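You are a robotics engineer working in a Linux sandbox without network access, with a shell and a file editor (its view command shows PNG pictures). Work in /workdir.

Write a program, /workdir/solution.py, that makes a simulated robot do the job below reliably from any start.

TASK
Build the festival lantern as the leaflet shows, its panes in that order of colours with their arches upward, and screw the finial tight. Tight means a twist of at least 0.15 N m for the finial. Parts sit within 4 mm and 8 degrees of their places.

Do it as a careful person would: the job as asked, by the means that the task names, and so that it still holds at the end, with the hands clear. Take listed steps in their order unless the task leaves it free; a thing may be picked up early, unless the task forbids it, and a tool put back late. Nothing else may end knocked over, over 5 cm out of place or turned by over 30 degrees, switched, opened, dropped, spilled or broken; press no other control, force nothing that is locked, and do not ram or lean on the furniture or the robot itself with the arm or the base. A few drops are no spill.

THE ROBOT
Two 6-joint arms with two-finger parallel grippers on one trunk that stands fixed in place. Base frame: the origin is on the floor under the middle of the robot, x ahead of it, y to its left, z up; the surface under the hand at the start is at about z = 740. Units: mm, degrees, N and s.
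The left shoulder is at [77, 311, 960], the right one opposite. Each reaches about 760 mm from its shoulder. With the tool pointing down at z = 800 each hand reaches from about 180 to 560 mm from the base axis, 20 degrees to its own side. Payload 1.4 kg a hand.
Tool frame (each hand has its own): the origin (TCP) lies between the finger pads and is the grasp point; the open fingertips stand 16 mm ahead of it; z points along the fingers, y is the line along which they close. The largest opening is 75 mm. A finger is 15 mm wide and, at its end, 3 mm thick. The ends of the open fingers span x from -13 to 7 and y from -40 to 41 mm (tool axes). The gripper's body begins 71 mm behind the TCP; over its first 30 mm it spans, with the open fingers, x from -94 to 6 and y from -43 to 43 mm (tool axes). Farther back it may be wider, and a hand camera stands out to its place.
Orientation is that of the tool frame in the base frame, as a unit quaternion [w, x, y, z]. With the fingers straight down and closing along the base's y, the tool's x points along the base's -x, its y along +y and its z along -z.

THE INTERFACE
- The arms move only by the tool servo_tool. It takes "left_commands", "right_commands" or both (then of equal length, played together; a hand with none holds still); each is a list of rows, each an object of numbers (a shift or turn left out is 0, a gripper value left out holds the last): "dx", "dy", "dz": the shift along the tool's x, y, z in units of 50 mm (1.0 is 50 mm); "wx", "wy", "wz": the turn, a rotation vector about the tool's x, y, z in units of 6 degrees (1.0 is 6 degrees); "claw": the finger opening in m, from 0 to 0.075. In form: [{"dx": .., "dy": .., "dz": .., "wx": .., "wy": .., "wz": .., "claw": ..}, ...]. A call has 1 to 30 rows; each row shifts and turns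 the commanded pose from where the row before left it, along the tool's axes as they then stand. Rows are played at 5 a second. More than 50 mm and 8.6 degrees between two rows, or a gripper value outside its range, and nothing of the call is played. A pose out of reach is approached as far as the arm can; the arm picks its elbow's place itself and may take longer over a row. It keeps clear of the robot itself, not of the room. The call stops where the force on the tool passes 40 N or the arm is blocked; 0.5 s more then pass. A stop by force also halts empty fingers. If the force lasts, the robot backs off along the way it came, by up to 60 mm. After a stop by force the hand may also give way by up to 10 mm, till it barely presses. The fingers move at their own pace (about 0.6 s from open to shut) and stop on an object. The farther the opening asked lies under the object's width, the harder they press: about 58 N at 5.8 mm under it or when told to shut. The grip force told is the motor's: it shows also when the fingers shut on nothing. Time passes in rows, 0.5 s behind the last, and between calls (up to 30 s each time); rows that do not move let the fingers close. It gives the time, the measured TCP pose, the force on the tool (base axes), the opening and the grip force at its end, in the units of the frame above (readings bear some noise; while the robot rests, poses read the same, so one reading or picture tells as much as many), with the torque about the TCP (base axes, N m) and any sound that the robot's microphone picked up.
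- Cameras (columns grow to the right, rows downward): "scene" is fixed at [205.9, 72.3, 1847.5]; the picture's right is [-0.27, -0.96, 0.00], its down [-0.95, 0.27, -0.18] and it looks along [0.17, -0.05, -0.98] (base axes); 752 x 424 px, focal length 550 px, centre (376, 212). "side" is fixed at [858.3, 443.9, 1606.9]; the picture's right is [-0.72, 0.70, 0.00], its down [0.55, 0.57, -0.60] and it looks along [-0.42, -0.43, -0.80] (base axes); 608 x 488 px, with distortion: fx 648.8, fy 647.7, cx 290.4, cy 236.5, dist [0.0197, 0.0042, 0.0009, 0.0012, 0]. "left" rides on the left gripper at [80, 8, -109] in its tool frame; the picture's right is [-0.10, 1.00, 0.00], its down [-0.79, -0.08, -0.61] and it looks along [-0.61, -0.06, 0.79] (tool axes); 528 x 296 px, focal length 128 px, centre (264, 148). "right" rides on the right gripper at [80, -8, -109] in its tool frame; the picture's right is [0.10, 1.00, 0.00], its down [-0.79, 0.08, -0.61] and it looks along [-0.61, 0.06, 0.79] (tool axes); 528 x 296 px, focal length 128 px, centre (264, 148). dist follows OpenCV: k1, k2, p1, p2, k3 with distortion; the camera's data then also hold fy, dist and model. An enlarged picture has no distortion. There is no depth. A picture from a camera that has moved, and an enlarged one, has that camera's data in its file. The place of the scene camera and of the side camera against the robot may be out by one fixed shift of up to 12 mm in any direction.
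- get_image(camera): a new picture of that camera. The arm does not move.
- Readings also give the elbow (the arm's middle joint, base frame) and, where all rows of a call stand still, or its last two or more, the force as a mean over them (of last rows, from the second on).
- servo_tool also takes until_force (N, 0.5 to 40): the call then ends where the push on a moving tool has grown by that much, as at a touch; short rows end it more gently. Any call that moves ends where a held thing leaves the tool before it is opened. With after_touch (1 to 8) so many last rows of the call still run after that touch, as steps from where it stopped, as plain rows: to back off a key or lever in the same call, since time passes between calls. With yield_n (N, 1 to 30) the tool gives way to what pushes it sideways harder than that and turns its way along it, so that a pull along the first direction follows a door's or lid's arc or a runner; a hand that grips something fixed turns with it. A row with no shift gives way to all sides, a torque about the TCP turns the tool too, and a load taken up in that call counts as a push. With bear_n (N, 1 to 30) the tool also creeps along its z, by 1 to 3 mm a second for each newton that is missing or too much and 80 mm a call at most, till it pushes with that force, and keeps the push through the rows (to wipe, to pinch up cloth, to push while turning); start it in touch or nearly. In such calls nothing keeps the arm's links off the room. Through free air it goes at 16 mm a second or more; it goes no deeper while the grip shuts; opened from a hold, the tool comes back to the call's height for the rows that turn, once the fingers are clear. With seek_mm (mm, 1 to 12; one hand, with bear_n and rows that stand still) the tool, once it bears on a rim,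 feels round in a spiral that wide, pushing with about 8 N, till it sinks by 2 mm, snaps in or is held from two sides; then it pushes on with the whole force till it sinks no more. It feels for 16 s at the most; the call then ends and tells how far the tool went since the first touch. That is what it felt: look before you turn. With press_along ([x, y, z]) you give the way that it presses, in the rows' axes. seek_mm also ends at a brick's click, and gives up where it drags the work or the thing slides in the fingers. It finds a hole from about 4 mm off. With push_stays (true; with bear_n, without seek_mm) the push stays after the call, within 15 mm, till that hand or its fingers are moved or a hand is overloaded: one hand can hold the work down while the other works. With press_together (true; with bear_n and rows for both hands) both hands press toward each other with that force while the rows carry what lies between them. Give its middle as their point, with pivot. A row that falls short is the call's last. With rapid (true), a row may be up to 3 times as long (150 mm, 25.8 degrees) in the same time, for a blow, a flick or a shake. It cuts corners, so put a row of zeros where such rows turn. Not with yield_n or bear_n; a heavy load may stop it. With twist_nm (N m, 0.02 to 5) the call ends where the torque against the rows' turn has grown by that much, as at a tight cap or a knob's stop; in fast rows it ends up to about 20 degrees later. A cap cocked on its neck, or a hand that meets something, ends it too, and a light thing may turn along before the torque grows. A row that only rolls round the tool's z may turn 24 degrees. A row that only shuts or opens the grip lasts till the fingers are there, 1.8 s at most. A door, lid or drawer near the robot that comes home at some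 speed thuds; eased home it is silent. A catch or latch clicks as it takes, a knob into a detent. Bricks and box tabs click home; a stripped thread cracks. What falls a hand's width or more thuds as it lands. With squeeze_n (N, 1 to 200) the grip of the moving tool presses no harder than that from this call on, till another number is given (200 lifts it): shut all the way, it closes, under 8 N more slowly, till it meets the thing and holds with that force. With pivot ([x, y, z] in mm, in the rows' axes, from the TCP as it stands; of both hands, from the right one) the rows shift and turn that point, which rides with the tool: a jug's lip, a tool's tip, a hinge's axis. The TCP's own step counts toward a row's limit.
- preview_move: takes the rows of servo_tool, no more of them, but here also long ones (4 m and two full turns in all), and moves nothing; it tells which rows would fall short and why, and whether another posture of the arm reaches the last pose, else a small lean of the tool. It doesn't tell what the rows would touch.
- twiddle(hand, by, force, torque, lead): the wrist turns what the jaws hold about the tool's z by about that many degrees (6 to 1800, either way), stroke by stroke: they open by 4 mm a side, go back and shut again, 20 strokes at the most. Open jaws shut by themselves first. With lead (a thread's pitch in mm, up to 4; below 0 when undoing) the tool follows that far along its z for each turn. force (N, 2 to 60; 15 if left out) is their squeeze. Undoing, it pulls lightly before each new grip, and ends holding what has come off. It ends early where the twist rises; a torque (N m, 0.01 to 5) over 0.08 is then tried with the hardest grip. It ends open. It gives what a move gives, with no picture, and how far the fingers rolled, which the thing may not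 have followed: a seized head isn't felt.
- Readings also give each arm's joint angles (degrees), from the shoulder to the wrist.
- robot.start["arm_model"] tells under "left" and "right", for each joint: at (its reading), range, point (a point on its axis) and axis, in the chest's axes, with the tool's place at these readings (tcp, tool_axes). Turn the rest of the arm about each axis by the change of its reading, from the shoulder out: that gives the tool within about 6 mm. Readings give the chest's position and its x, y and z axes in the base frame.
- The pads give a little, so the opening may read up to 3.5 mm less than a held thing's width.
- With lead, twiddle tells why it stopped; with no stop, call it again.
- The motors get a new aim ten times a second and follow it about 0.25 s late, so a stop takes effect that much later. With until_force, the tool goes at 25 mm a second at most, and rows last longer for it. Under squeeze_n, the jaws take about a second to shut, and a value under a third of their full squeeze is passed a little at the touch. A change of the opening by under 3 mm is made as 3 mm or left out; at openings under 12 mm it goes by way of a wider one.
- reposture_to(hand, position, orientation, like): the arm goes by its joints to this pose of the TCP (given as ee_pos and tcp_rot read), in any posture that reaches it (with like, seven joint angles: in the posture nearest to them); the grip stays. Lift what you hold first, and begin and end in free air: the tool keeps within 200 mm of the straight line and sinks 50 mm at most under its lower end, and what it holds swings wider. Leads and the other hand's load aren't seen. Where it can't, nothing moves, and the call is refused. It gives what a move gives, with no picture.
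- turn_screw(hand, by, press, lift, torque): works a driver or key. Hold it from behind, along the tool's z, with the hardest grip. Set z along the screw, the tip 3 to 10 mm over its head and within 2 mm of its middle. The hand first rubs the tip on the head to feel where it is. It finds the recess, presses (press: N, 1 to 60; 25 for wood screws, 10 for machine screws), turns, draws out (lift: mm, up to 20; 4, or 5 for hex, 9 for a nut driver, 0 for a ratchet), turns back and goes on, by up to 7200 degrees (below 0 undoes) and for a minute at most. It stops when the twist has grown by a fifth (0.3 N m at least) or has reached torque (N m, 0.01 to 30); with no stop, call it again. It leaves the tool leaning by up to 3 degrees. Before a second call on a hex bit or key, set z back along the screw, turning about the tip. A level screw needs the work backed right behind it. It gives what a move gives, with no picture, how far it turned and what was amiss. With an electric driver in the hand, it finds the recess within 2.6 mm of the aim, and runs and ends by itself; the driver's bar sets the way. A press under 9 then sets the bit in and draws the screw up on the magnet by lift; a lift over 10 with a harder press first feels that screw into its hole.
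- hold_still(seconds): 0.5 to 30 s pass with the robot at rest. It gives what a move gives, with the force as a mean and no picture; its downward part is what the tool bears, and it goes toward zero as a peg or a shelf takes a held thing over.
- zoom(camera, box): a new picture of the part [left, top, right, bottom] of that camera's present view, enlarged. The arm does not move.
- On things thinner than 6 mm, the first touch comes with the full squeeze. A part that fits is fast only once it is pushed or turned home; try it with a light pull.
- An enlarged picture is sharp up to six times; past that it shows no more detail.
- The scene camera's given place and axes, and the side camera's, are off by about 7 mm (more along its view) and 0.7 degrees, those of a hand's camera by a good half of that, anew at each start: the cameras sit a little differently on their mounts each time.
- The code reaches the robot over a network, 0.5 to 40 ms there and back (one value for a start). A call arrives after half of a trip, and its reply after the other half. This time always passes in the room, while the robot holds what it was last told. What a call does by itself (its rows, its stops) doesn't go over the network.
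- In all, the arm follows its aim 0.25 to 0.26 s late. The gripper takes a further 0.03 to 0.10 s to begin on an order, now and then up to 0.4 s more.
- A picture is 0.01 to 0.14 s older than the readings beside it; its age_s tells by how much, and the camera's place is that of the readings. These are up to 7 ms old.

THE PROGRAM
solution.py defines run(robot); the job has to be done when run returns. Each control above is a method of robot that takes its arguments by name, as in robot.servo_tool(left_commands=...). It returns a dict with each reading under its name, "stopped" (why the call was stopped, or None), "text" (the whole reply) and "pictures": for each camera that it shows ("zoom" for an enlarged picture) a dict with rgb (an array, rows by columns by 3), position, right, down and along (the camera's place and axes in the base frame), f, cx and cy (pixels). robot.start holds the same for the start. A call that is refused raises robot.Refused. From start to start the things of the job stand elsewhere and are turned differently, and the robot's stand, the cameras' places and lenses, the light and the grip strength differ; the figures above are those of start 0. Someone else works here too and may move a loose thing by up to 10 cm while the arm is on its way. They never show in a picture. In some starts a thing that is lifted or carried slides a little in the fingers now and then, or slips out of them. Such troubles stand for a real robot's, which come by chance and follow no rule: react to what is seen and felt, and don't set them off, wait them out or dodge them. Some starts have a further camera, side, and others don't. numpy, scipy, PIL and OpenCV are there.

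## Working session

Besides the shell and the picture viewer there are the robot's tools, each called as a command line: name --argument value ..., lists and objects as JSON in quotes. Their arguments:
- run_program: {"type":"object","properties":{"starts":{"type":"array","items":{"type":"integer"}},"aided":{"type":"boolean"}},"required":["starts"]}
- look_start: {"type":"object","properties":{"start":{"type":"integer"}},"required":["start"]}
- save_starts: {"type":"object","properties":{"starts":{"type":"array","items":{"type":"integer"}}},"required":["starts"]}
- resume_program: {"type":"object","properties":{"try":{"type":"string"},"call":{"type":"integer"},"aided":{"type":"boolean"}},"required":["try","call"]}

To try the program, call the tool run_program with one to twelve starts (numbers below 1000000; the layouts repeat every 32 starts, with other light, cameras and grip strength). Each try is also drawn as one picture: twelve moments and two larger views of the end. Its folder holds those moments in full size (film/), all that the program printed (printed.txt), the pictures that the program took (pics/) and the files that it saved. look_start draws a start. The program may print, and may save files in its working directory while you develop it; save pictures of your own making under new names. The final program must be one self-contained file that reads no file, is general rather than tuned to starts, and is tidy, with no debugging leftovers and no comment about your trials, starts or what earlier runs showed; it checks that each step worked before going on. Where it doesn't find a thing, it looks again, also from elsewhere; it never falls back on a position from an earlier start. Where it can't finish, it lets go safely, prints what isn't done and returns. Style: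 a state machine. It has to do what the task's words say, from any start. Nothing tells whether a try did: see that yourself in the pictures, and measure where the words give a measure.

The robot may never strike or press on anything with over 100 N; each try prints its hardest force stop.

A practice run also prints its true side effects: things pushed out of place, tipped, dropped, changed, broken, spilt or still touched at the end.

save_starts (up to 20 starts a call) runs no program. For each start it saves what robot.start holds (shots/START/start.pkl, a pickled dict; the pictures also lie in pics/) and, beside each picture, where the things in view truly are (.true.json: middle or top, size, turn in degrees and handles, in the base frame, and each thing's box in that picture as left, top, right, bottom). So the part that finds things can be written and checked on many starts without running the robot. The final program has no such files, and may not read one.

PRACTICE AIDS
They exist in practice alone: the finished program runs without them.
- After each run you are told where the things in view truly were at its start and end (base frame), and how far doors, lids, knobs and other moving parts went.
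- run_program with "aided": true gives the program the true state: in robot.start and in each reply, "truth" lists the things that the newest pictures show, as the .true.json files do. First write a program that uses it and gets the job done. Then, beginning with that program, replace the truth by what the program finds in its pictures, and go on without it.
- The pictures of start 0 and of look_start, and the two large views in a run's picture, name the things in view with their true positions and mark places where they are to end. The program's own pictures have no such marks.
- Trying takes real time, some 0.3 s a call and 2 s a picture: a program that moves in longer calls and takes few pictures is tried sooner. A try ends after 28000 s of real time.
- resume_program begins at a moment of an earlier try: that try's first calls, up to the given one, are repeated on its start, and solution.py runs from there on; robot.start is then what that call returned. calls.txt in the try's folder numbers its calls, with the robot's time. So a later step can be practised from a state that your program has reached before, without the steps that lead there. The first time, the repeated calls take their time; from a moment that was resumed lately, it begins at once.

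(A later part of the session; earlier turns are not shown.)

```bash
cd /workdir && ls && wc -l src/* devlog.py && cat build.sh
```

```text
G.json
LP.pkl
__pycache__
a016.py
a016b.py
a017.py
a_fine.py
build.sh
bundle.py
c006.pkl
c006.py
cams.pkl
col_006.pkl
crop.py
dev.py
devlog.py
e1.py
e2.py
e3.py
e4.py
ed.py
errm.py
explib.py
fing.py
fingfit.py
fitlog.py
h1.py
h2.py
h3.py
h4.py
holder.pkl
kin.py
kitfit.py
lab.py
learn.py
matc.py
mont.py
ov.py
pairs.py
pics
pix.py
plot.py
r0.py
rect.py
rel.py
runs
s006.pkl
seg.py
shots
solution.py
src
src_034
st.py
start0
t_drop.py
t_find.py
t_k.py
t_plan.py
t_stroke.py
table.txt
tile.py
v
v.sh
x1.py
x2.py
x3.py
x4.py
x5.py
    21 src/a_head.py
   100 src/b2_colours.py
   118 src/b_geom.py
   154 src/c_solids.py
   197 src/d_vision.py
    84 src/e_kit.py
    56 src/f_linkage.py
   366 src/g_find.py
   236 src/h_arm.py
    78 src/i_room.py
   363 src/j_plan.py
   693 src/k_job.py
   123 devlog.py
  2589 total
#!/bin/bash
# build.sh [extra files | checkpoint.pkl]: dev build ; build.sh final : final build
cd /workdir
if [ "$1" = final ]; then cat $(ls src/*.py | LC_ALL=C sort) > solution.py; else
cat $(ls src/*.py | LC_ALL=C sort) devlog.py > solution.py
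for f in "$@"; do case $f in *.pkl) echo "_CK = '$(base64 -w0 $f)'" >> solution.py;; *) cat $f >> solution.py;; esac; done
fi
python3 -m py_compile solution.py && wc -l solution.py
```

```bash
cd /workdir && cat src/a_head.py src/b_geom.py src/c_solids.py src/d_vision.py src/e_kit.py src/f_linkage.py
```

```text
"""Builds the festival lantern: holder, candle, pillars, panes, roof ring, dome, bead, finial.

Every part has a small solid model. The models are matched to the edges in the pictures, which
tells where the hands, the board and the parts truly are. A planner picks hand, grip and way for
each part, and a state machine fetches, fits and checks the parts in the leaflet's order.

Lengths are in mm and angles in degrees, unless a name says otherwise. Poses are 4 x 4 matrices.
The world frame is the board's: its origin is on the mat under the middle of the lantern.
"""
import copy
import dataclasses
import enum
import functools
import itertools
import math

import cv2
import numpy as np
from scipy.spatial import ConvexHull
from scipy.spatial.transform import Rotation


# ---------------------------------------------------------------------------- poses

UP = np.array([0.0, 0.0, 1.0])


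def unit(v):
    v = np.asarray(v, float)
    return v / (np.linalg.norm(v, axis=-1, keepdims=True) + 1e-12)


def norm(v):
    return float(np.linalg.norm(v))


def turn(vector):
    """Rotation matrix of a rotation vector in degrees."""
    return cv2.Rodrigues(np.radians(np.asarray(vector, float)))[0]


def turn_vector(matrix):
    return np.degrees(Rotation.from_matrix(matrix).as_rotvec())


def squared(matrix):
    """The rotation matrix nearest to a rounded one."""
    u, _, v = np.linalg.svd(np.asarray(matrix, float))
    return u @ v


def pose(place=(0, 0, 0), rotation=None):
    result = np.eye(4)
    result[:3, 3] = place
    if rotation is not None:
        result[:3, :3] = rotation
    return result


def spun(degrees, place=(0, 0, 0)):
    return pose(place, turn([0, 0, degrees]))


def inverse(T):
    return pose(-T[:3, :3].T @ T[:3, 3], T[:3, :3].T)


def carry(T, points):
    return np.asarray(points, float) @ T[:3, :3].T + T[:3, 3]


def carry_each(poses, points):
    """Points as each of many poses carries them."""
    return poses[:, None, :3, 3] + points @ poses[:, :3, :3].swapaxes(1, 2)


def poses_of(places, rotations):
    poses = np.tile(np.eye(4), (len(places), 1, 1))
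    poses[:, :3, 3], poses[:, :3, :3] = places, rotations
    return poses


def turns_of(vectors):
    return Rotation.from_rotvec(vectors, degrees=True).as_matrix()


def shifted(T, by):
    return pose(T[:3, 3] + by, T[:3, :3])


def from_step(step):
    return pose(step[:3], turn(step[3:]))


def to_step(T):
    return np.r_[T[:3, 3], turn_vector(T[:3, :3])]


def scatter(T, deviations):
    """The covariance of a body's pose whose steps have these deviations in a frame T of that body."""
    lever = np.kron(np.eye(2), T[:3, :3])
    lever[:3, 3:] = np.radians(np.cross(T[:3, 3], T[:3, :3].T).T)
    return lever @ np.diag(np.square(deviations)) @ lever.T


def between(A, B, share):
    swing = turn_vector(A[:3, :3].T @ B[:3, :3])
    return pose(A[:3, 3] + share * (B[:3, 3] - A[:3, 3]), A[:3, :3] @ turn(share * swing))


def apart(A, B):
    """Distance and angle between two poses."""
    step = to_step(inverse(A) @ B)
    return norm(step[:3]), norm(step[3:])


def angle_between(a, b):
    return math.degrees(math.atan2(norm(np.cross(a, b)), float(np.dot(a, b))))


def swing_onto(a, b):
    """The shortest rotation that takes direction a to direction b."""
    axis = np.cross(a, b)
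    if norm(axis) < 1e-9:
        axis = np.cross(a, [0.3, 0.5, 0.8])
    return turn(unit(axis) * angle_between(a, b))


def heading(v):
    return math.degrees(math.atan2(v[1], v[0]))


def polar(radius, degrees, z=0.0):
    return np.array([radius * math.cos(math.radians(degrees)), radius * math.sin(math.radians(degrees)), z])


def wrap(degrees, period=360.0):
    return (degrees + period / 2) % period - period / 2


# ---------------------------------------------------------------------------- solids

def spread(counts, first=0.5):
    """For so many samples on each of several curves: each sample's curve and its share of the way along it."""
    i = np.repeat(np.arange(len(counts)), counts)
    return i, (np.arange(len(i)) - (np.cumsum(counts) - counts)[i] + first) / counts[i]


def rings(circles, spacing):
    """Points round level circles, each given as (x, y, z, radius)."""
    i, share = spread(np.ceil(2 * math.pi * circles[:, 3] / spacing + 0.1).astype(int))
    return circles[i, :3] + circles[i, 3:] * np.c_[np.cos(2 * math.pi * share), np.sin(2 * math.pi * share), 0 * share]


class Lathe:
    """A solid of revolution about z. Each row of the profile is (radius, z, material up to the next row)."""

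    def __init__(self, profile, at=(0, 0, 0)):
        self.at = np.array(at, float)
        self.r = np.array([row[0] for row in profile], float)
        self.z = np.array([row[1] for row in profile], float)
        for i in range(1, len(self.z)):
            if abs(self.z[i] - self.z[i - 1]) < 1e-3:
                self.z[i] = self.z[i - 1] + 1e-3
        self.material = np.array([MATERIAL[row[2]] for row in profile[:-1]])
        self.slope = np.diff(self.r) / np.diff(self.z)
        self.middle = self.at + [0, 0, (self.z.min() + self.z.max()) / 2]
        self.reach = math.hypot(self.r.max(), np.ptp(self.z) / 2)
        rims = self.r > 0.2
        self.circles = np.c_[self.at + np.outer(self.z[rims], UP), self.r[rims]]

    def lines(self, eye):
        """The outlines of the side faces as seen from eye."""
        eye = eye - self.at
        far = math.hypot(eye[0], eye[1]) + 1e-9
        cosine = (self.r[:-1] + self.slope * (eye[2] - self.z[:-1])) / far
        i = np.flatnonzero(np.abs(cosine) < 1)
        half = np.arccos(cosine[i])
        around = math.atan2(eye[1], eye[0]) + np.r_[half, -half]
        i = np.r_[i, i]
        ends = [np.c_[self.r[k] * np.cos(around), self.r[k] * np.sin(around), self.z[k]] for k in (i, i + 1)]
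        return np.stack(ends, 1) + self.at

    def skin(self, spacing):
        """Points all over the surface."""
        i, share = spread(np.ceil(np.hypot(np.diff(self.r), np.diff(self.z)) / spacing).astype(int), 0.0)
        r, z = (np.r_[each[i] + share * np.diff(each)[i], each[-1]] for each in (self.r, self.z))
        return rings(np.c_[self.at + np.outer(z, UP), r], spacing)

    def hit(self, eye, rays):
        """Distance and material of the first face that each ray meets."""
        eye = eye - self.at
        start = -rays @ eye
        o = eye + start[:, None] * rays
        dz, oz = rays[:, 2:], o[:, 2:]
        radius = self.r[:-1] + self.slope * (oz - self.z[:-1])
        a = (rays[:, :2] ** 2).sum(1)[:, None] - (self.slope * dz) ** 2
        b = (o[:, :2] * rays[:, :2]).sum(1)[:, None] - radius * self.slope * dz
        c = (o[:, :2] ** 2).sum(1)[:, None] - radius ** 2
        with np.errstate(invalid='ignore', divide='ignore'):
            root = np.sqrt(b * b - a * c)
            t = np.stack([(-b - root) / a, (-b + root) / a])
            share = (oz + t * dz - self.z[:-1]) / np.diff(self.z)
            t = t + start[:, None]
            t = np.where((share >= 0) & (share <= 1) & (t > 0), t, np.inf).min(0)
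        return t.min(1), self.material[t.argmin(1)]


class Hull:
    """A convex solid, with round holes (x, y, radius) right through it along z."""

    def __init__(self, points, material, faces=(), holes=()):
        """faces lists (direction, material) for faces that differ from the rest."""
        points = np.array(points, float)
        hull = ConvexHull(points)
        _, first, face = np.unique(np.round(hull.equations, 4) + 0.0, axis=0, return_index=True, return_inverse=True)
        self.planes = hull.equations[first]
        self.corners, self.triangles = points[hull.vertices], points[hull.simplices]
        self.material = np.full(len(first), MATERIAL[material])
        for direction, name in faces:
            self.material[self.planes[:, :3] @ unit(direction) > 0.99] = MATERIAL[name]
        pairs = {tuple(sorted(np.delete(corners, k)))
                 for i, corners in enumerate(hull.simplices) for k in range(3)
                 if face[i] != face[hull.neighbors[i, k]]}
        self.edges = points[np.array(sorted(pairs))]
        self.middle = (points.min(0) + points.max(0)) / 2
        self.reach = np.linalg.norm(points - self.middle, axis=1).max()
        self.holes = holes
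        self.circles = np.array([[x, y, z, r] for x, y, r in holes
                                 for z in (points[:, 2].min(), points[:, 2].max())]).reshape(-1, 4)

    def lines(self, eye):
        return self.edges

    def skin(self, spacing):
        """Points along all edges, and fewer over the faces."""
        def along(starts, ends, step):
            i, share = spread(np.ceil(np.linalg.norm(ends - starts, axis=1) / step + 1e-6).astype(int), 0.0)
            return i, starts[i] + share[:, None] * (ends - starts)[i]

        i, feet = along(self.triangles[:, 0], self.triangles[:, 1], 2 * spacing)
        faces = along(feet, self.triangles[i, 2], 2 * spacing)[1]
        faces = faces[np.unique(np.round(faces / (2 * spacing)), axis=0, return_index=True)[1]]
        for x, y, r in self.holes:
            faces = faces[np.hypot(faces[:, 0] - x, faces[:, 1] - y) > r]
        return np.r_[self.corners, along(self.edges[:, 0], self.edges[:, 1], spacing)[1], faces, rings(self.circles, spacing)]

    def hit(self, eye, rays):
        towards = rays @ self.planes[:, :3].T
        with np.errstate(invalid='ignore', divide='ignore'):
            t = -(self.planes[:, :3] @ eye + self.planes[:, 3]) / towards
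        entries = np.where(towards < 0, t, -np.inf)
        enter, leave = entries.max(1), np.where(towards > 0, t, np.inf).min(1)
        material = self.material[entries.argmax(1)]
        for x, y, r in self.holes:
            o = eye[:2] - [x, y]
            a, b = (rays[:, :2] ** 2).sum(1) + 1e-12, rays[:, :2] @ o
            root = np.sqrt(np.maximum(b * b - a * (o @ o - r * r), 0))
            inside = (enter > (-b - root) / a) & (enter < (-b + root) / a)
            enter = np.where(inside, (-b + root) / a, enter)
            material = np.where(inside, MATERIAL['bore' if r < 10 else 'wood side'], material)
        return np.where((enter < leave) & (enter > 0), enter, np.inf), material


def box(low, high):
    return np.array(list(itertools.product(*zip(low, high))), float)


def hexagon(apothem, z):
    return [polar(apothem / math.cos(math.pi / 6), 30 + 60 * k, z) for k in range(6)]


class Body:
    """Something with a pose, given in its parent's frame, and with solids that show in pictures."""

    blur = 0.0      # by what share its size in a picture may differ from the model's

    def __init__(self, name, solids=(), T=None, parent=None):
        self.name, self.solids, self.parent = name, list(solids), parent
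        self.T = np.eye(4) if T is None else T

    @property
    def world(self):
        return self.T if self.parent is None else self.parent.world @ self.T

    def rides_on(self, other):
        return self is other or (self.parent is not None and self.parent.rides_on(other))

    def attach(self, parent):
        world = self.world
        self.parent = parent
        self.T = world if parent is None else inverse(parent.world) @ world


# ---------------------------------------------------------------------------- matching models to pictures

def cast(bodies, eye, rays):
    """Distance, material and body number of what the models show along these rays."""
    depth, material, owner = np.full(len(rays), np.inf), np.zeros(len(rays), int), np.full(len(rays), -1)
    for number, body in enumerate(bodies):
        T = body.world
        local_eye, local_rays = (eye - T[:3, 3]) @ T[:3, :3], rays @ T[:3, :3]
        for solid in body.solids:
            to_middle = solid.middle - local_eye
            beyond = to_middle @ to_middle - solid.reach ** 2
            i = np.flatnonzero(local_rays @ to_middle > (math.sqrt(beyond) if beyond > 0 else -np.inf))
            if len(i):
                t, face = solid.hit(local_eye, local_rays[i])
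                nearer = t < depth[i]
                i = i[nearer]
                depth[i], material[i], owner[i] = t[nearer], face[nearer], number
    return depth, material, owner


class View:
    """A picture, and the body that stands for its camera (x right, y down, z along the view)."""

    def __init__(self, picture, camera, balance):
        self.rgb, self.camera, self.balance = picture['rgb'], camera, balance
        self.f, self.centre = float(picture['f']), np.array([picture['cx'], picture['cy']], float) - 0.5
        self.size = np.array(self.rgb.shape[1::-1])
        self.smooth = cv2.GaussianBlur(self.rgb.astype(np.float32), (0, 0), 0.6)

    def project(self, points):
        local = carry(inverse(self.camera.world), points)
        return self.centre + self.f * local[..., :2] / np.maximum(local[..., 2:], 1e-3)

    def rays(self, pixels):
        flat = (np.asarray(pixels, float) - self.centre) / self.f
        return unit(np.concatenate([flat, np.ones_like(flat[..., :1])], -1)) @ self.camera.world[:3, :3].T

    def on_level(self, pixels, z):
        """The points at height z that show at these pixels."""
        eye, rays = self.camera.world[:3, 3], self.rays(pixels)
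        return eye + rays * ((z - eye[2]) / np.minimum(rays[..., 2:], -1e-6))

    def inside(self, pixels, border=0.0):
        return ((pixels >= border) & (pixels <= self.size - 1 - border)).all(-1)

    def sample(self, pixels):
        pixels = pixels.astype(np.float32)
        return cv2.remap(self.smooth, pixels[..., 0], pixels[..., 1], cv2.INTER_LINEAR, borderMode=cv2.BORDER_REPLICATE)

    def colour(self, pixels):
        return colour_of(self.sample(pixels)) - self.balance

    def cast(self, bodies, pixels):
        return cast(bodies, self.camera.world[:3, 3], self.rays(pixels))

    def kept(self):
        """This view, with a camera that stays where the picture was taken."""
        view = copy.copy(self)
        view.camera = Body('camera', T=self.camera.world)
        return view

    def outline(self, body, spacing):
        """Points along all edges of a body, about spacing pixels apart, and their directions, in its own frame."""
        eye = carry(inverse(body.world), self.camera.world[:3, 3])
        lines = np.concatenate([solid.lines(eye) for solid in body.solids])
        a, along = lines[:, 0] - eye, unit(lines[:, 1] - lines[:, 0])
        start = (a * along).sum(1)
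        far = np.linalg.norm(a - start[:, None] * along, axis=1) + 1e-6
        first = np.arctan2(start, far)
        sweep = np.arctan2(start + np.linalg.norm(lines[:, 1] - lines[:, 0], axis=1), far) - first
        i, share = spread(np.round(sweep * self.f / spacing).astype(int))
        points = [lines[i, 0] + along[i] * (far[i] * np.tan(first[i] + share * sweep[i]) - start[i])[:, None]]
        directions = [along[i]]
        circles = np.concatenate([solid.circles for solid in body.solids])
        size = circles[:, 3] * self.f / np.linalg.norm(circles[:, :3] - eye, axis=1)
        i, share = spread(np.minimum(np.round(2 * math.pi * size / spacing), 200).astype(int))
< truncated lines 371-392 >
...1)
        keep = (np.abs(depth.min(0) - np.linalg.norm(points[i] - eye, axis=1)) < 1.2) & DISTINCT[sides[0], sides[1]]
        i, normal, sides = i[keep], normal[keep], sides[:, keep]
        step = max(0.75, search / self.REACH)
        clear = view.cast(scene, np.r_[pixels[i] - 2.6 * step * normal, pixels[i] + 2.6 * step * normal])[1]
        keep = ~DISTINCT[clear.reshape(2, -1), sides].any(0)
        self.index, self.normal, self.sides = i[keep], normal[keep], sides[:, keep]
        self.local, self.found, self.weight = local[self.index], pixels[self.index], np.zeros(len(self.index))
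        self.swelling = body.blur * ((self.found - view.project(carry(T, body.solids[0].middle))) * self.normal).sum(1)
        if len(self.index):
            self.search(step, search)

    def search(self, step, search):
        """Finds the step from the one material to the other across each edge, then its steepest place."""
        half = 3
        offsets = np.arange(-self.REACH - half, self.REACH + half + 1) * step
        colour = self.view.colour(self.found[:, None] + offsets[:, None] * self.normal[:, None])
        votes = vote(colour, self.sides[1][:, None], self.sides[0][:, None])
        count = len(offsets) - 2 * half
        score = sum(votes[:, half + k:half + k + count] - votes[:, half - k:half - k + count] for k in (1, 2, 3)) / 6
        offsets = offsets[half:-half]
        best = (score - 0.25 * (offsets / search) ** 2).argmax(1)
        self.weight = np.clip((score[np.arange(len(best)), best] - 0.25) / 0.4, 0, 1)
        fine = offsets[best, None] + np.linspace(-3, 3, 13) * step
        rgb = self.view.sample(self.found[:, None] + fine[..., None] * self.normal[:, None])
        change = unit(rgb[:, -3:].mean(1) - rgb[:, :3].mean(1))
        slope = np.maximum(np.einsum('nkc,nc->nk', np.diff(rgb, axis=1), change), 0) ** 2 + 1e-9
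        offset = (slope * (fine[:, 1:] + fine[:, :-1]) / 2).sum(1) / slope.sum(1)
        self.found = self.found + offset[:, None] * self.normal

    def misses(self):
        """How far, in pixels, the picture's edges lie from the model's."""
        return ((self.found - self.view.project(carry(self.body.world, self.local))) * self.normal).sum(1)

    def jacobian(self, free):
        """How the model's edges move for steps of the free bodies, each in its own frame."""
        C, points = self.view.camera.world, carry(self.body.world, self.local)
        seen = carry(inverse(C), points)
        pull = np.c_[self.normal, -(self.normal * seen[:, :2]).sum(1) / seen[:, 2]] * self.view.f / seen[:, 2:]
        pull = pull @ C[:3, :3].T
        columns = []
        for body in free:
            sign, T = self.body.rides_on(body) - self.view.camera.rides_on(body), body.world
            lever = np.cross(points - T[:3, 3], pull) * math.pi / 180
            columns.append(sign * np.c_[pull @ T[:3, :3], lever @ T[:3, :3]])
        return np.concatenate(columns, 1)


class Match:
    """Moves some bodies till the models' edges lie on the pictures' edges.

    free maps each body that may move to how far it may be off: six deviations in its own frame, or a covariance.
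    """

    EDGE_NOISE = 1.0

    def __init__(self, views, scene, free, searches, use=None, spacing=5.0):
        self.free = list(free)
        self.start = [body.T.copy() for body in self.free]
        self.prior = np.zeros((6 * len(free), 6 * len(free)))
        for k, doubt in enumerate(free.values()):
            doubt = np.asarray(doubt, float)
            self.prior[6 * k:6 * k + 6, 6 * k:6 * k + 6] = np.linalg.inv(np.diag(doubt ** 2) if doubt.ndim == 1 else doubt)
        self.covariance = np.linalg.inv(self.prior)
        for search in searches:
            self.edges = [Edges(view, body, scene, search, spacing) for view in views for body in use or scene
                          if body.solids and any(body.rides_on(f) != view.camera.rides_on(f) for f in free)]
            self.edges = [edges for edges in self.edges if len(edges.index)]
            for tolerance in (0.5, 0.3, 0.2, 0.2):
                self.improve(max(0.7, tolerance * search), max(1.0, search / 4))

    def improve(self, tolerance, coarseness):
        drift = np.concatenate([to_step(inverse(start) @ body.T) for start, body in zip(self.start, self.free)])
        normal, pull = self.prior.copy(), -self.prior @ drift
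        for edges in self.edges:
            misses, jacobian = edges.misses(), edges.jacobian(self.free)
            weight = edges.weight / (1 + (misses / tolerance) ** 2) ** 2 / (self.EDGE_NOISE * coarseness) ** 2
            terms = np.c_[jacobian, misses]
            sums, size = terms.T @ (terms * weight[:, None]), (weight * edges.swelling) @ terms
            sums -= np.outer(size, size) / (1 + weight @ edges.swelling ** 2)   # a wrong size tells nothing
            normal += sums[:-1, :-1]
            pull += sums[:-1, -1]
        self.covariance = np.linalg.inv(normal)
        for body, step in zip(self.free, (self.covariance @ pull).reshape(-1, 6)):
            body.T = body.T @ from_step(step)

    def doubt(self, body):
        k = 6 * self.free.index(body)
        return self.covariance[k:k + 6, k:k + 6]

    def support(self, body=None, within=1.5):
        """How many edge points (of a body, or of all) the pictures bear out, and what share of them that is."""
        chosen = [edges for edges in self.edges if body is None or edges.body is body]
        good = sum(float((edges.weight * (np.abs(edges.misses()) < within)).sum()) for edges in chosen)
        return good, good / max(1, sum(len(edges.index) for edges in chosen))

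    def shows(self, body):
        count, share = self.support(body)
        return count > 8 and share > 0.42

# ---------------------------------------------------------------------------- the kit and the hands

TABLE_Z, TABLE_LOW, TABLE_HIGH = -9.0, (-230.0, -750.0), (420.0, 480.0)
LEAFLET = np.array([(0, -211, 0), (0, 211, 0), (130, 211, 268), (130, -211, 268)], float)   # about the middle of its foot
MAT_LOW, MAT_HIGH = np.array([-200.0, -410.0]), np.array([120.0, 410.0])
FLOOR_Z, RIM_Z = 16.0, 28.0     # the top of the lantern's base, and of its sockets and rails
SOCKET_RADIUS = 66.0
SLOT_RADIUS = SOCKET_RADIUS * math.cos(math.pi / 6)
PILLAR_STANDS = [pose((x, y, 0)) for x in (-100, -25, 50) for y in (145, 200)]
PANE_STANDS = [pose((x, y, 0)) for x in (-100, -25, 50) for y in (272, 352)]
PANE_COLOURS = ('green', 'blue', 'pink')    # as on the leaflet: from the back round to the left, twice


def rail(T, profile, material, faces=()):
    """A bar along y beside a pane's foot, with this profile of (x, z)."""
    return Hull(carry(T, [(x, y, z) for x, z in profile for y in (-22.6, 22.6)]), material, faces)


def fixtures():
    """The table, the board, the lantern's base and the stands."""
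    tops = [(UP, 'wood')] + [(polar(1, angle, 0.85), 'wood') for angle in range(0, 360, 60)]
    base = [Hull(hexagon(76.2, 0) + hexagon(76.2, 14.1) + hexagon(74.6, FLOOR_Z), 'wood side', tops),
            Lathe([(26.4, FLOOR_Z, 'brass side'), (26.4, 20.4, 'brass'), (23.8, 20.4, 'brass side'), (23.8, FLOOR_Z, '')])]
    for angle in range(0, 360, 60):
        base.append(Lathe([(8.5, FLOOR_Z, 'brass side'), (8.5, RIM_Z, 'brass'), (5.8, RIM_Z, 'brass'),
                           (4.8, RIM_Z - 1, 'brass side'), (4.8, FLOOR_Z, '')], polar(SOCKET_RADIUS, angle + 30)))
        for side in (0, 180):
            T = spun(angle + side, polar(SLOT_RADIUS, angle))
            profile = [(2.25, FLOOR_Z), (5.65, FLOOR_Z), (5.65, RIM_Z), (3.65, RIM_Z), (2.25, RIM_Z - 1.4)]
            base.append(rail(T, profile, 'brass side', [(UP, 'brass'), (T[:3, :3] @ [-1, 0, 1], 'brass')]))
    stands = [Lathe([(9.45, 0, 'stand'), (9.45, 11.8, 'stand'), (5, 11.8, 'stand'), (5, 0, '')], T[:3, 3])
              for T in PILLAR_STANDS]
    stands += [rail(T @ spun(side), [(2.4, 0), (5.3, 0), (5.3, 11), (2.4, 11)], 'stand')
               for T in PANE_STANDS for side in (0, 180)]
    return [Body('table', [Hull(box((*TABLE_LOW, -40), (*TABLE_HIGH, TABLE_Z)), 'table')]),
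            Body('board', [Hull(box((*MAT_LOW, TABLE_Z), (*MAT_HIGH, 0)), 'board', [(UP, 'mat')])]),
            Body('base', base), Body('stands', stands)]


def pane_solids(colour):
    arch = [(18, 15.5), (18, 60), (15, 69), (0, 79.5)]
    window = [(x, side * y, z) for x in (-2.05, 2.05) for side in (-1, 1) for y, z in arch]
    return [Hull(box((-2, -23.5, 0), (2, 23.5, 86)), colour, [((1, 0, 0), 'frame'), ((-1, 0, 0), 'frame')]),
            Hull(window, colour)]


SOLIDS = {
    'holder': [Lathe([(0, 0, 'gilt'), (22.5, 0, 'outer gilt'), (23, 0.5, 'outer gilt'), (23, 15.2, 'gilt'), (22.4, 15.8, 'gilt'),
                      (20.4, 15.8, 'gilt'), (19.5, 14.9, 'inner gilt'), (19.5, 8.3, 'gilt'), (0, 8.3, '')])],
    'candle': [Lathe([(0, 0, 'wax'), (19, 0, 'wax'), (19, 29.8, 'wax'), (18.1, 30.7, 'wax'), (1.5, 30.7, 'flame'),
                      (4.5, 38.5, 'flame'), (3.6, 45, 'flame'), (0, 52, '')])],
    'pillar': [Lathe([(0, 0, 'gilt'), (3.4, 0, 'gilt'), (4.5, 2.5, 'gilt'), (4.5, 12, 'wood side'), (7.2, 12, 'wood side'),
                      (7.2, 14.5, 'frame'), (7.2, 19, 'wood side'), (7.2, 83, 'frame'), (7.2, 87.5, 'wood side'),
                      (7.2, 90, 'wood side'), (3.9, 90, 'gilt'), (3.9, 100, 'gilt'), (0.8, 106, 'gilt'), (0, 106, '')])],
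    'ring': [Hull(hexagon(71, 0) + hexagon(71, 12), 'wood side', [(UP, 'wood'), (-UP, 'wood')],
                  [(0, 0, 45.8)] + [(*polar(SOCKET_RADIUS, 30 + 60 * k)[:2], 4.5) for k in range(6)])],
    'dome': [Lathe([(0, 0, 'gilt'), (44, 0, 'gilt'), (44, 7.2, 'gilt'), (52, 7.2, 'gilt'), (52, 10, 'gilt'), (47.6, 10, 'red')]
                   + [(47.6 * math.cos(a), 16 + 36.8 * math.sin(a), 'red') for a in np.linspace(0.02, 1.25, 8)]
                   + [(11.2, 51.9, 'gilt'), (11.2, 54.6, 'gilt'), (8.8, 54.6, 'gilt'), (8.8, 68, 'gilt'),
                      (2.9, 68, 'gilt'), (2.9, 88, 'gilt'), (1.5, 90, 'gilt'), (0, 90, '')])],
    'bead': [Lathe([(3.5, 1.2, 'bead'), (4.8, 0, 'bead'), (9.1, 0, 'bead'), (12.6, 3, 'bead'), (12.6, 11.3, 'bead'),
                    (9.1, 14.3, 'bead'), (4.8, 14.3, 'bead'), (3.5, 13.1, 'finger'), (3.5, 1.2, '')])],
    'finial': [Lathe([(0, 12, 'bore'), (3.3, 12, 'bore'), (3.3, 0, 'gilt'), (10, 0, 'gilt'), (12.75, 2.2, 'gilt'),
                      (12.75, 14, 'gilt'), (6, 20.3, 'gilt'), (0.9, 34, 'gilt'), (0, 34, '')])],
    **{colour: pane_solids(colour) for colour in PANE_COLOURS},
}

PADS = pose((0.8, 0, 12))   # where the fingers take things, in the tool's frame
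FINGER = ((16, -5, 6.7, 2.7), (-11.8, -26.1, 7.4, 7.1), (-44.5, -62, 7, 21.2), (-60, -94, 7, 27))  # z, x, x, thickness


@functools.cache
def hand_solids(gap):
    """The fingers at this opening, the gripper's body and the wrist, in the tool's frame."""
    solids = [Hull(box((-94, -45, -101), (7, 45, -60)), 'finger'), Hull(box((-80, -36, -200), (-10, 36, -101)), 'finger')]
    for side in (1, -1):
        rings = [[(x, side * (gap / 2 + y), z) for x in (low, high) for y in (0, thick)] for z, low, high, thick in FINGER]
        solids += [Hull(a + b, 'finger') for a, b in zip(rings, rings[1:])]
    return solids


CAMERA_SOLIDS = [Hull(box((-12, -12, -27), (12, 12, -3)), 'finger'),     # its case and its stalk, in its own frame
                 Hull(np.r_[box((-6, -10, -21), (6, -10, -9)), box((-6, -85, 20), (6, -85, 32))], 'finger')]

# ---------------------------------------------------------------------------- an arm's joints

class Linkage:
    """The six moving joints of an arm, in the robot's base frame: turn, shoulder, elbow, and three at the wrist."""

    MOVING = [0, 1, 3, 4, 5, 6]

    def __init__(self, model, chest):
        self.rest = np.array(model['at'])[self.MOVING]
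        self.limits = np.array(model['range'])[self.MOVING]
        self.points = carry(chest, np.array(model['point'])[self.MOVING])
        self.axes = unit(np.array(model['axis'])[self.MOVING] @ chest[:3, :3].T)
        self.tool = chest @ pose(model['tcp'], squared(np.array(model['tool_axes']).T))
        foot, shoulder, elbow, wrist, hinge, roll = self.points
        self.sense = np.sign(self.axes[0, 2])
        self.root = np.array([foot[0], foot[1], shoulder[2]])
        self.offset = norm(shoulder - self.root)
        self.upper, self.fore = norm(elbow - shoulder), norm(wrist - elbow)
        self.kink = angle_between(wrist - elbow, UP) - self.rest[1] - self.rest[2]
        crossing = hinge + self.axes[4] * ((roll - hinge) @ self.axes[4])
        self.neck, self.crossing = norm(crossing - wrist), carry(inverse(self.tool), crossing)

    def chain(self, joints):
        """The tool's pose, and a point and the direction of each joint's axis."""
        T, points, axes = np.eye(4), [], []
        for point, axis, angle in zip(self.points, self.axes, joints - self.rest):
            points.append(carry(T, point))
            axes.append(T[:3, :3] @ axis)
            rotation = turn(axis * angle)
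            T = T @ pose(point - rotation @ point, rotation)
        return T @ self.tool, np.array(points), np.array(axes)

    def solve(self, T, clip=False):
        """The joint angles for a tool pose, or for a stack of them; out of reach they are NaN, or clipped."""
        x, z = T[..., :3, 0], T[..., :3, 2]
        wrist = T[..., :3, 3] + T[..., :3, :3] @ self.crossing - self.root
        azimuth = np.arctan2(wrist[..., 1], wrist[..., 0])
        cosine, sine = np.cos(azimuth), np.sin(azimuth)
        pitch = (np.arctan2(z[..., 0] * cosine + z[..., 1] * sine, z[..., 2]) + math.pi / 4) % (2 * math.pi) - math.pi / 4
        lean = np.arcsin(np.clip(z[..., 1] * cosine - z[..., 0] * sine, -1, 1))
        plain = np.stack([np.cos(pitch) * cosine, np.cos(pitch) * sine, -np.sin(pitch)], -1)
        roll = np.arctan2((x * np.cross(z, plain)).sum(-1), (x * plain).sum(-1))
        out = np.hypot(wrist[..., 0], wrist[..., 1]) - self.offset - self.neck * np.sin(pitch)
        up = wrist[..., 2] - self.neck * np.cos(pitch)
        stretch = (out ** 2 + up ** 2 - self.upper ** 2 - self.fore ** 2) / (2 * self.upper * self.fore)
        bend = np.where(clip | (np.abs(stretch) <= 1), np.arccos(np.clip(stretch, -1, 1)), np.nan)
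        shoulder = np.arctan2(out, up) - np.arctan2(self.fore * np.sin(bend), self.upper + self.fore * np.cos(bend))
        elbow = bend - math.radians(self.kink)
        return np.degrees(np.stack([self.sense * azimuth, shoulder, elbow, pitch - shoulder - elbow,
                                    math.pi / 2 - self.sense * lean, self.sense * roll], -1))

    def margin(self, joints):
        """How far the joints are from their limits, and the elbow from straight."""
        room = np.minimum(joints - self.limits[:, 0], self.limits[:, 1] - joints).min(-1)
        return np.nan_to_num(np.minimum(room, (joints[..., 2] + self.kink - 14) / 1.5), nan=-99)
```

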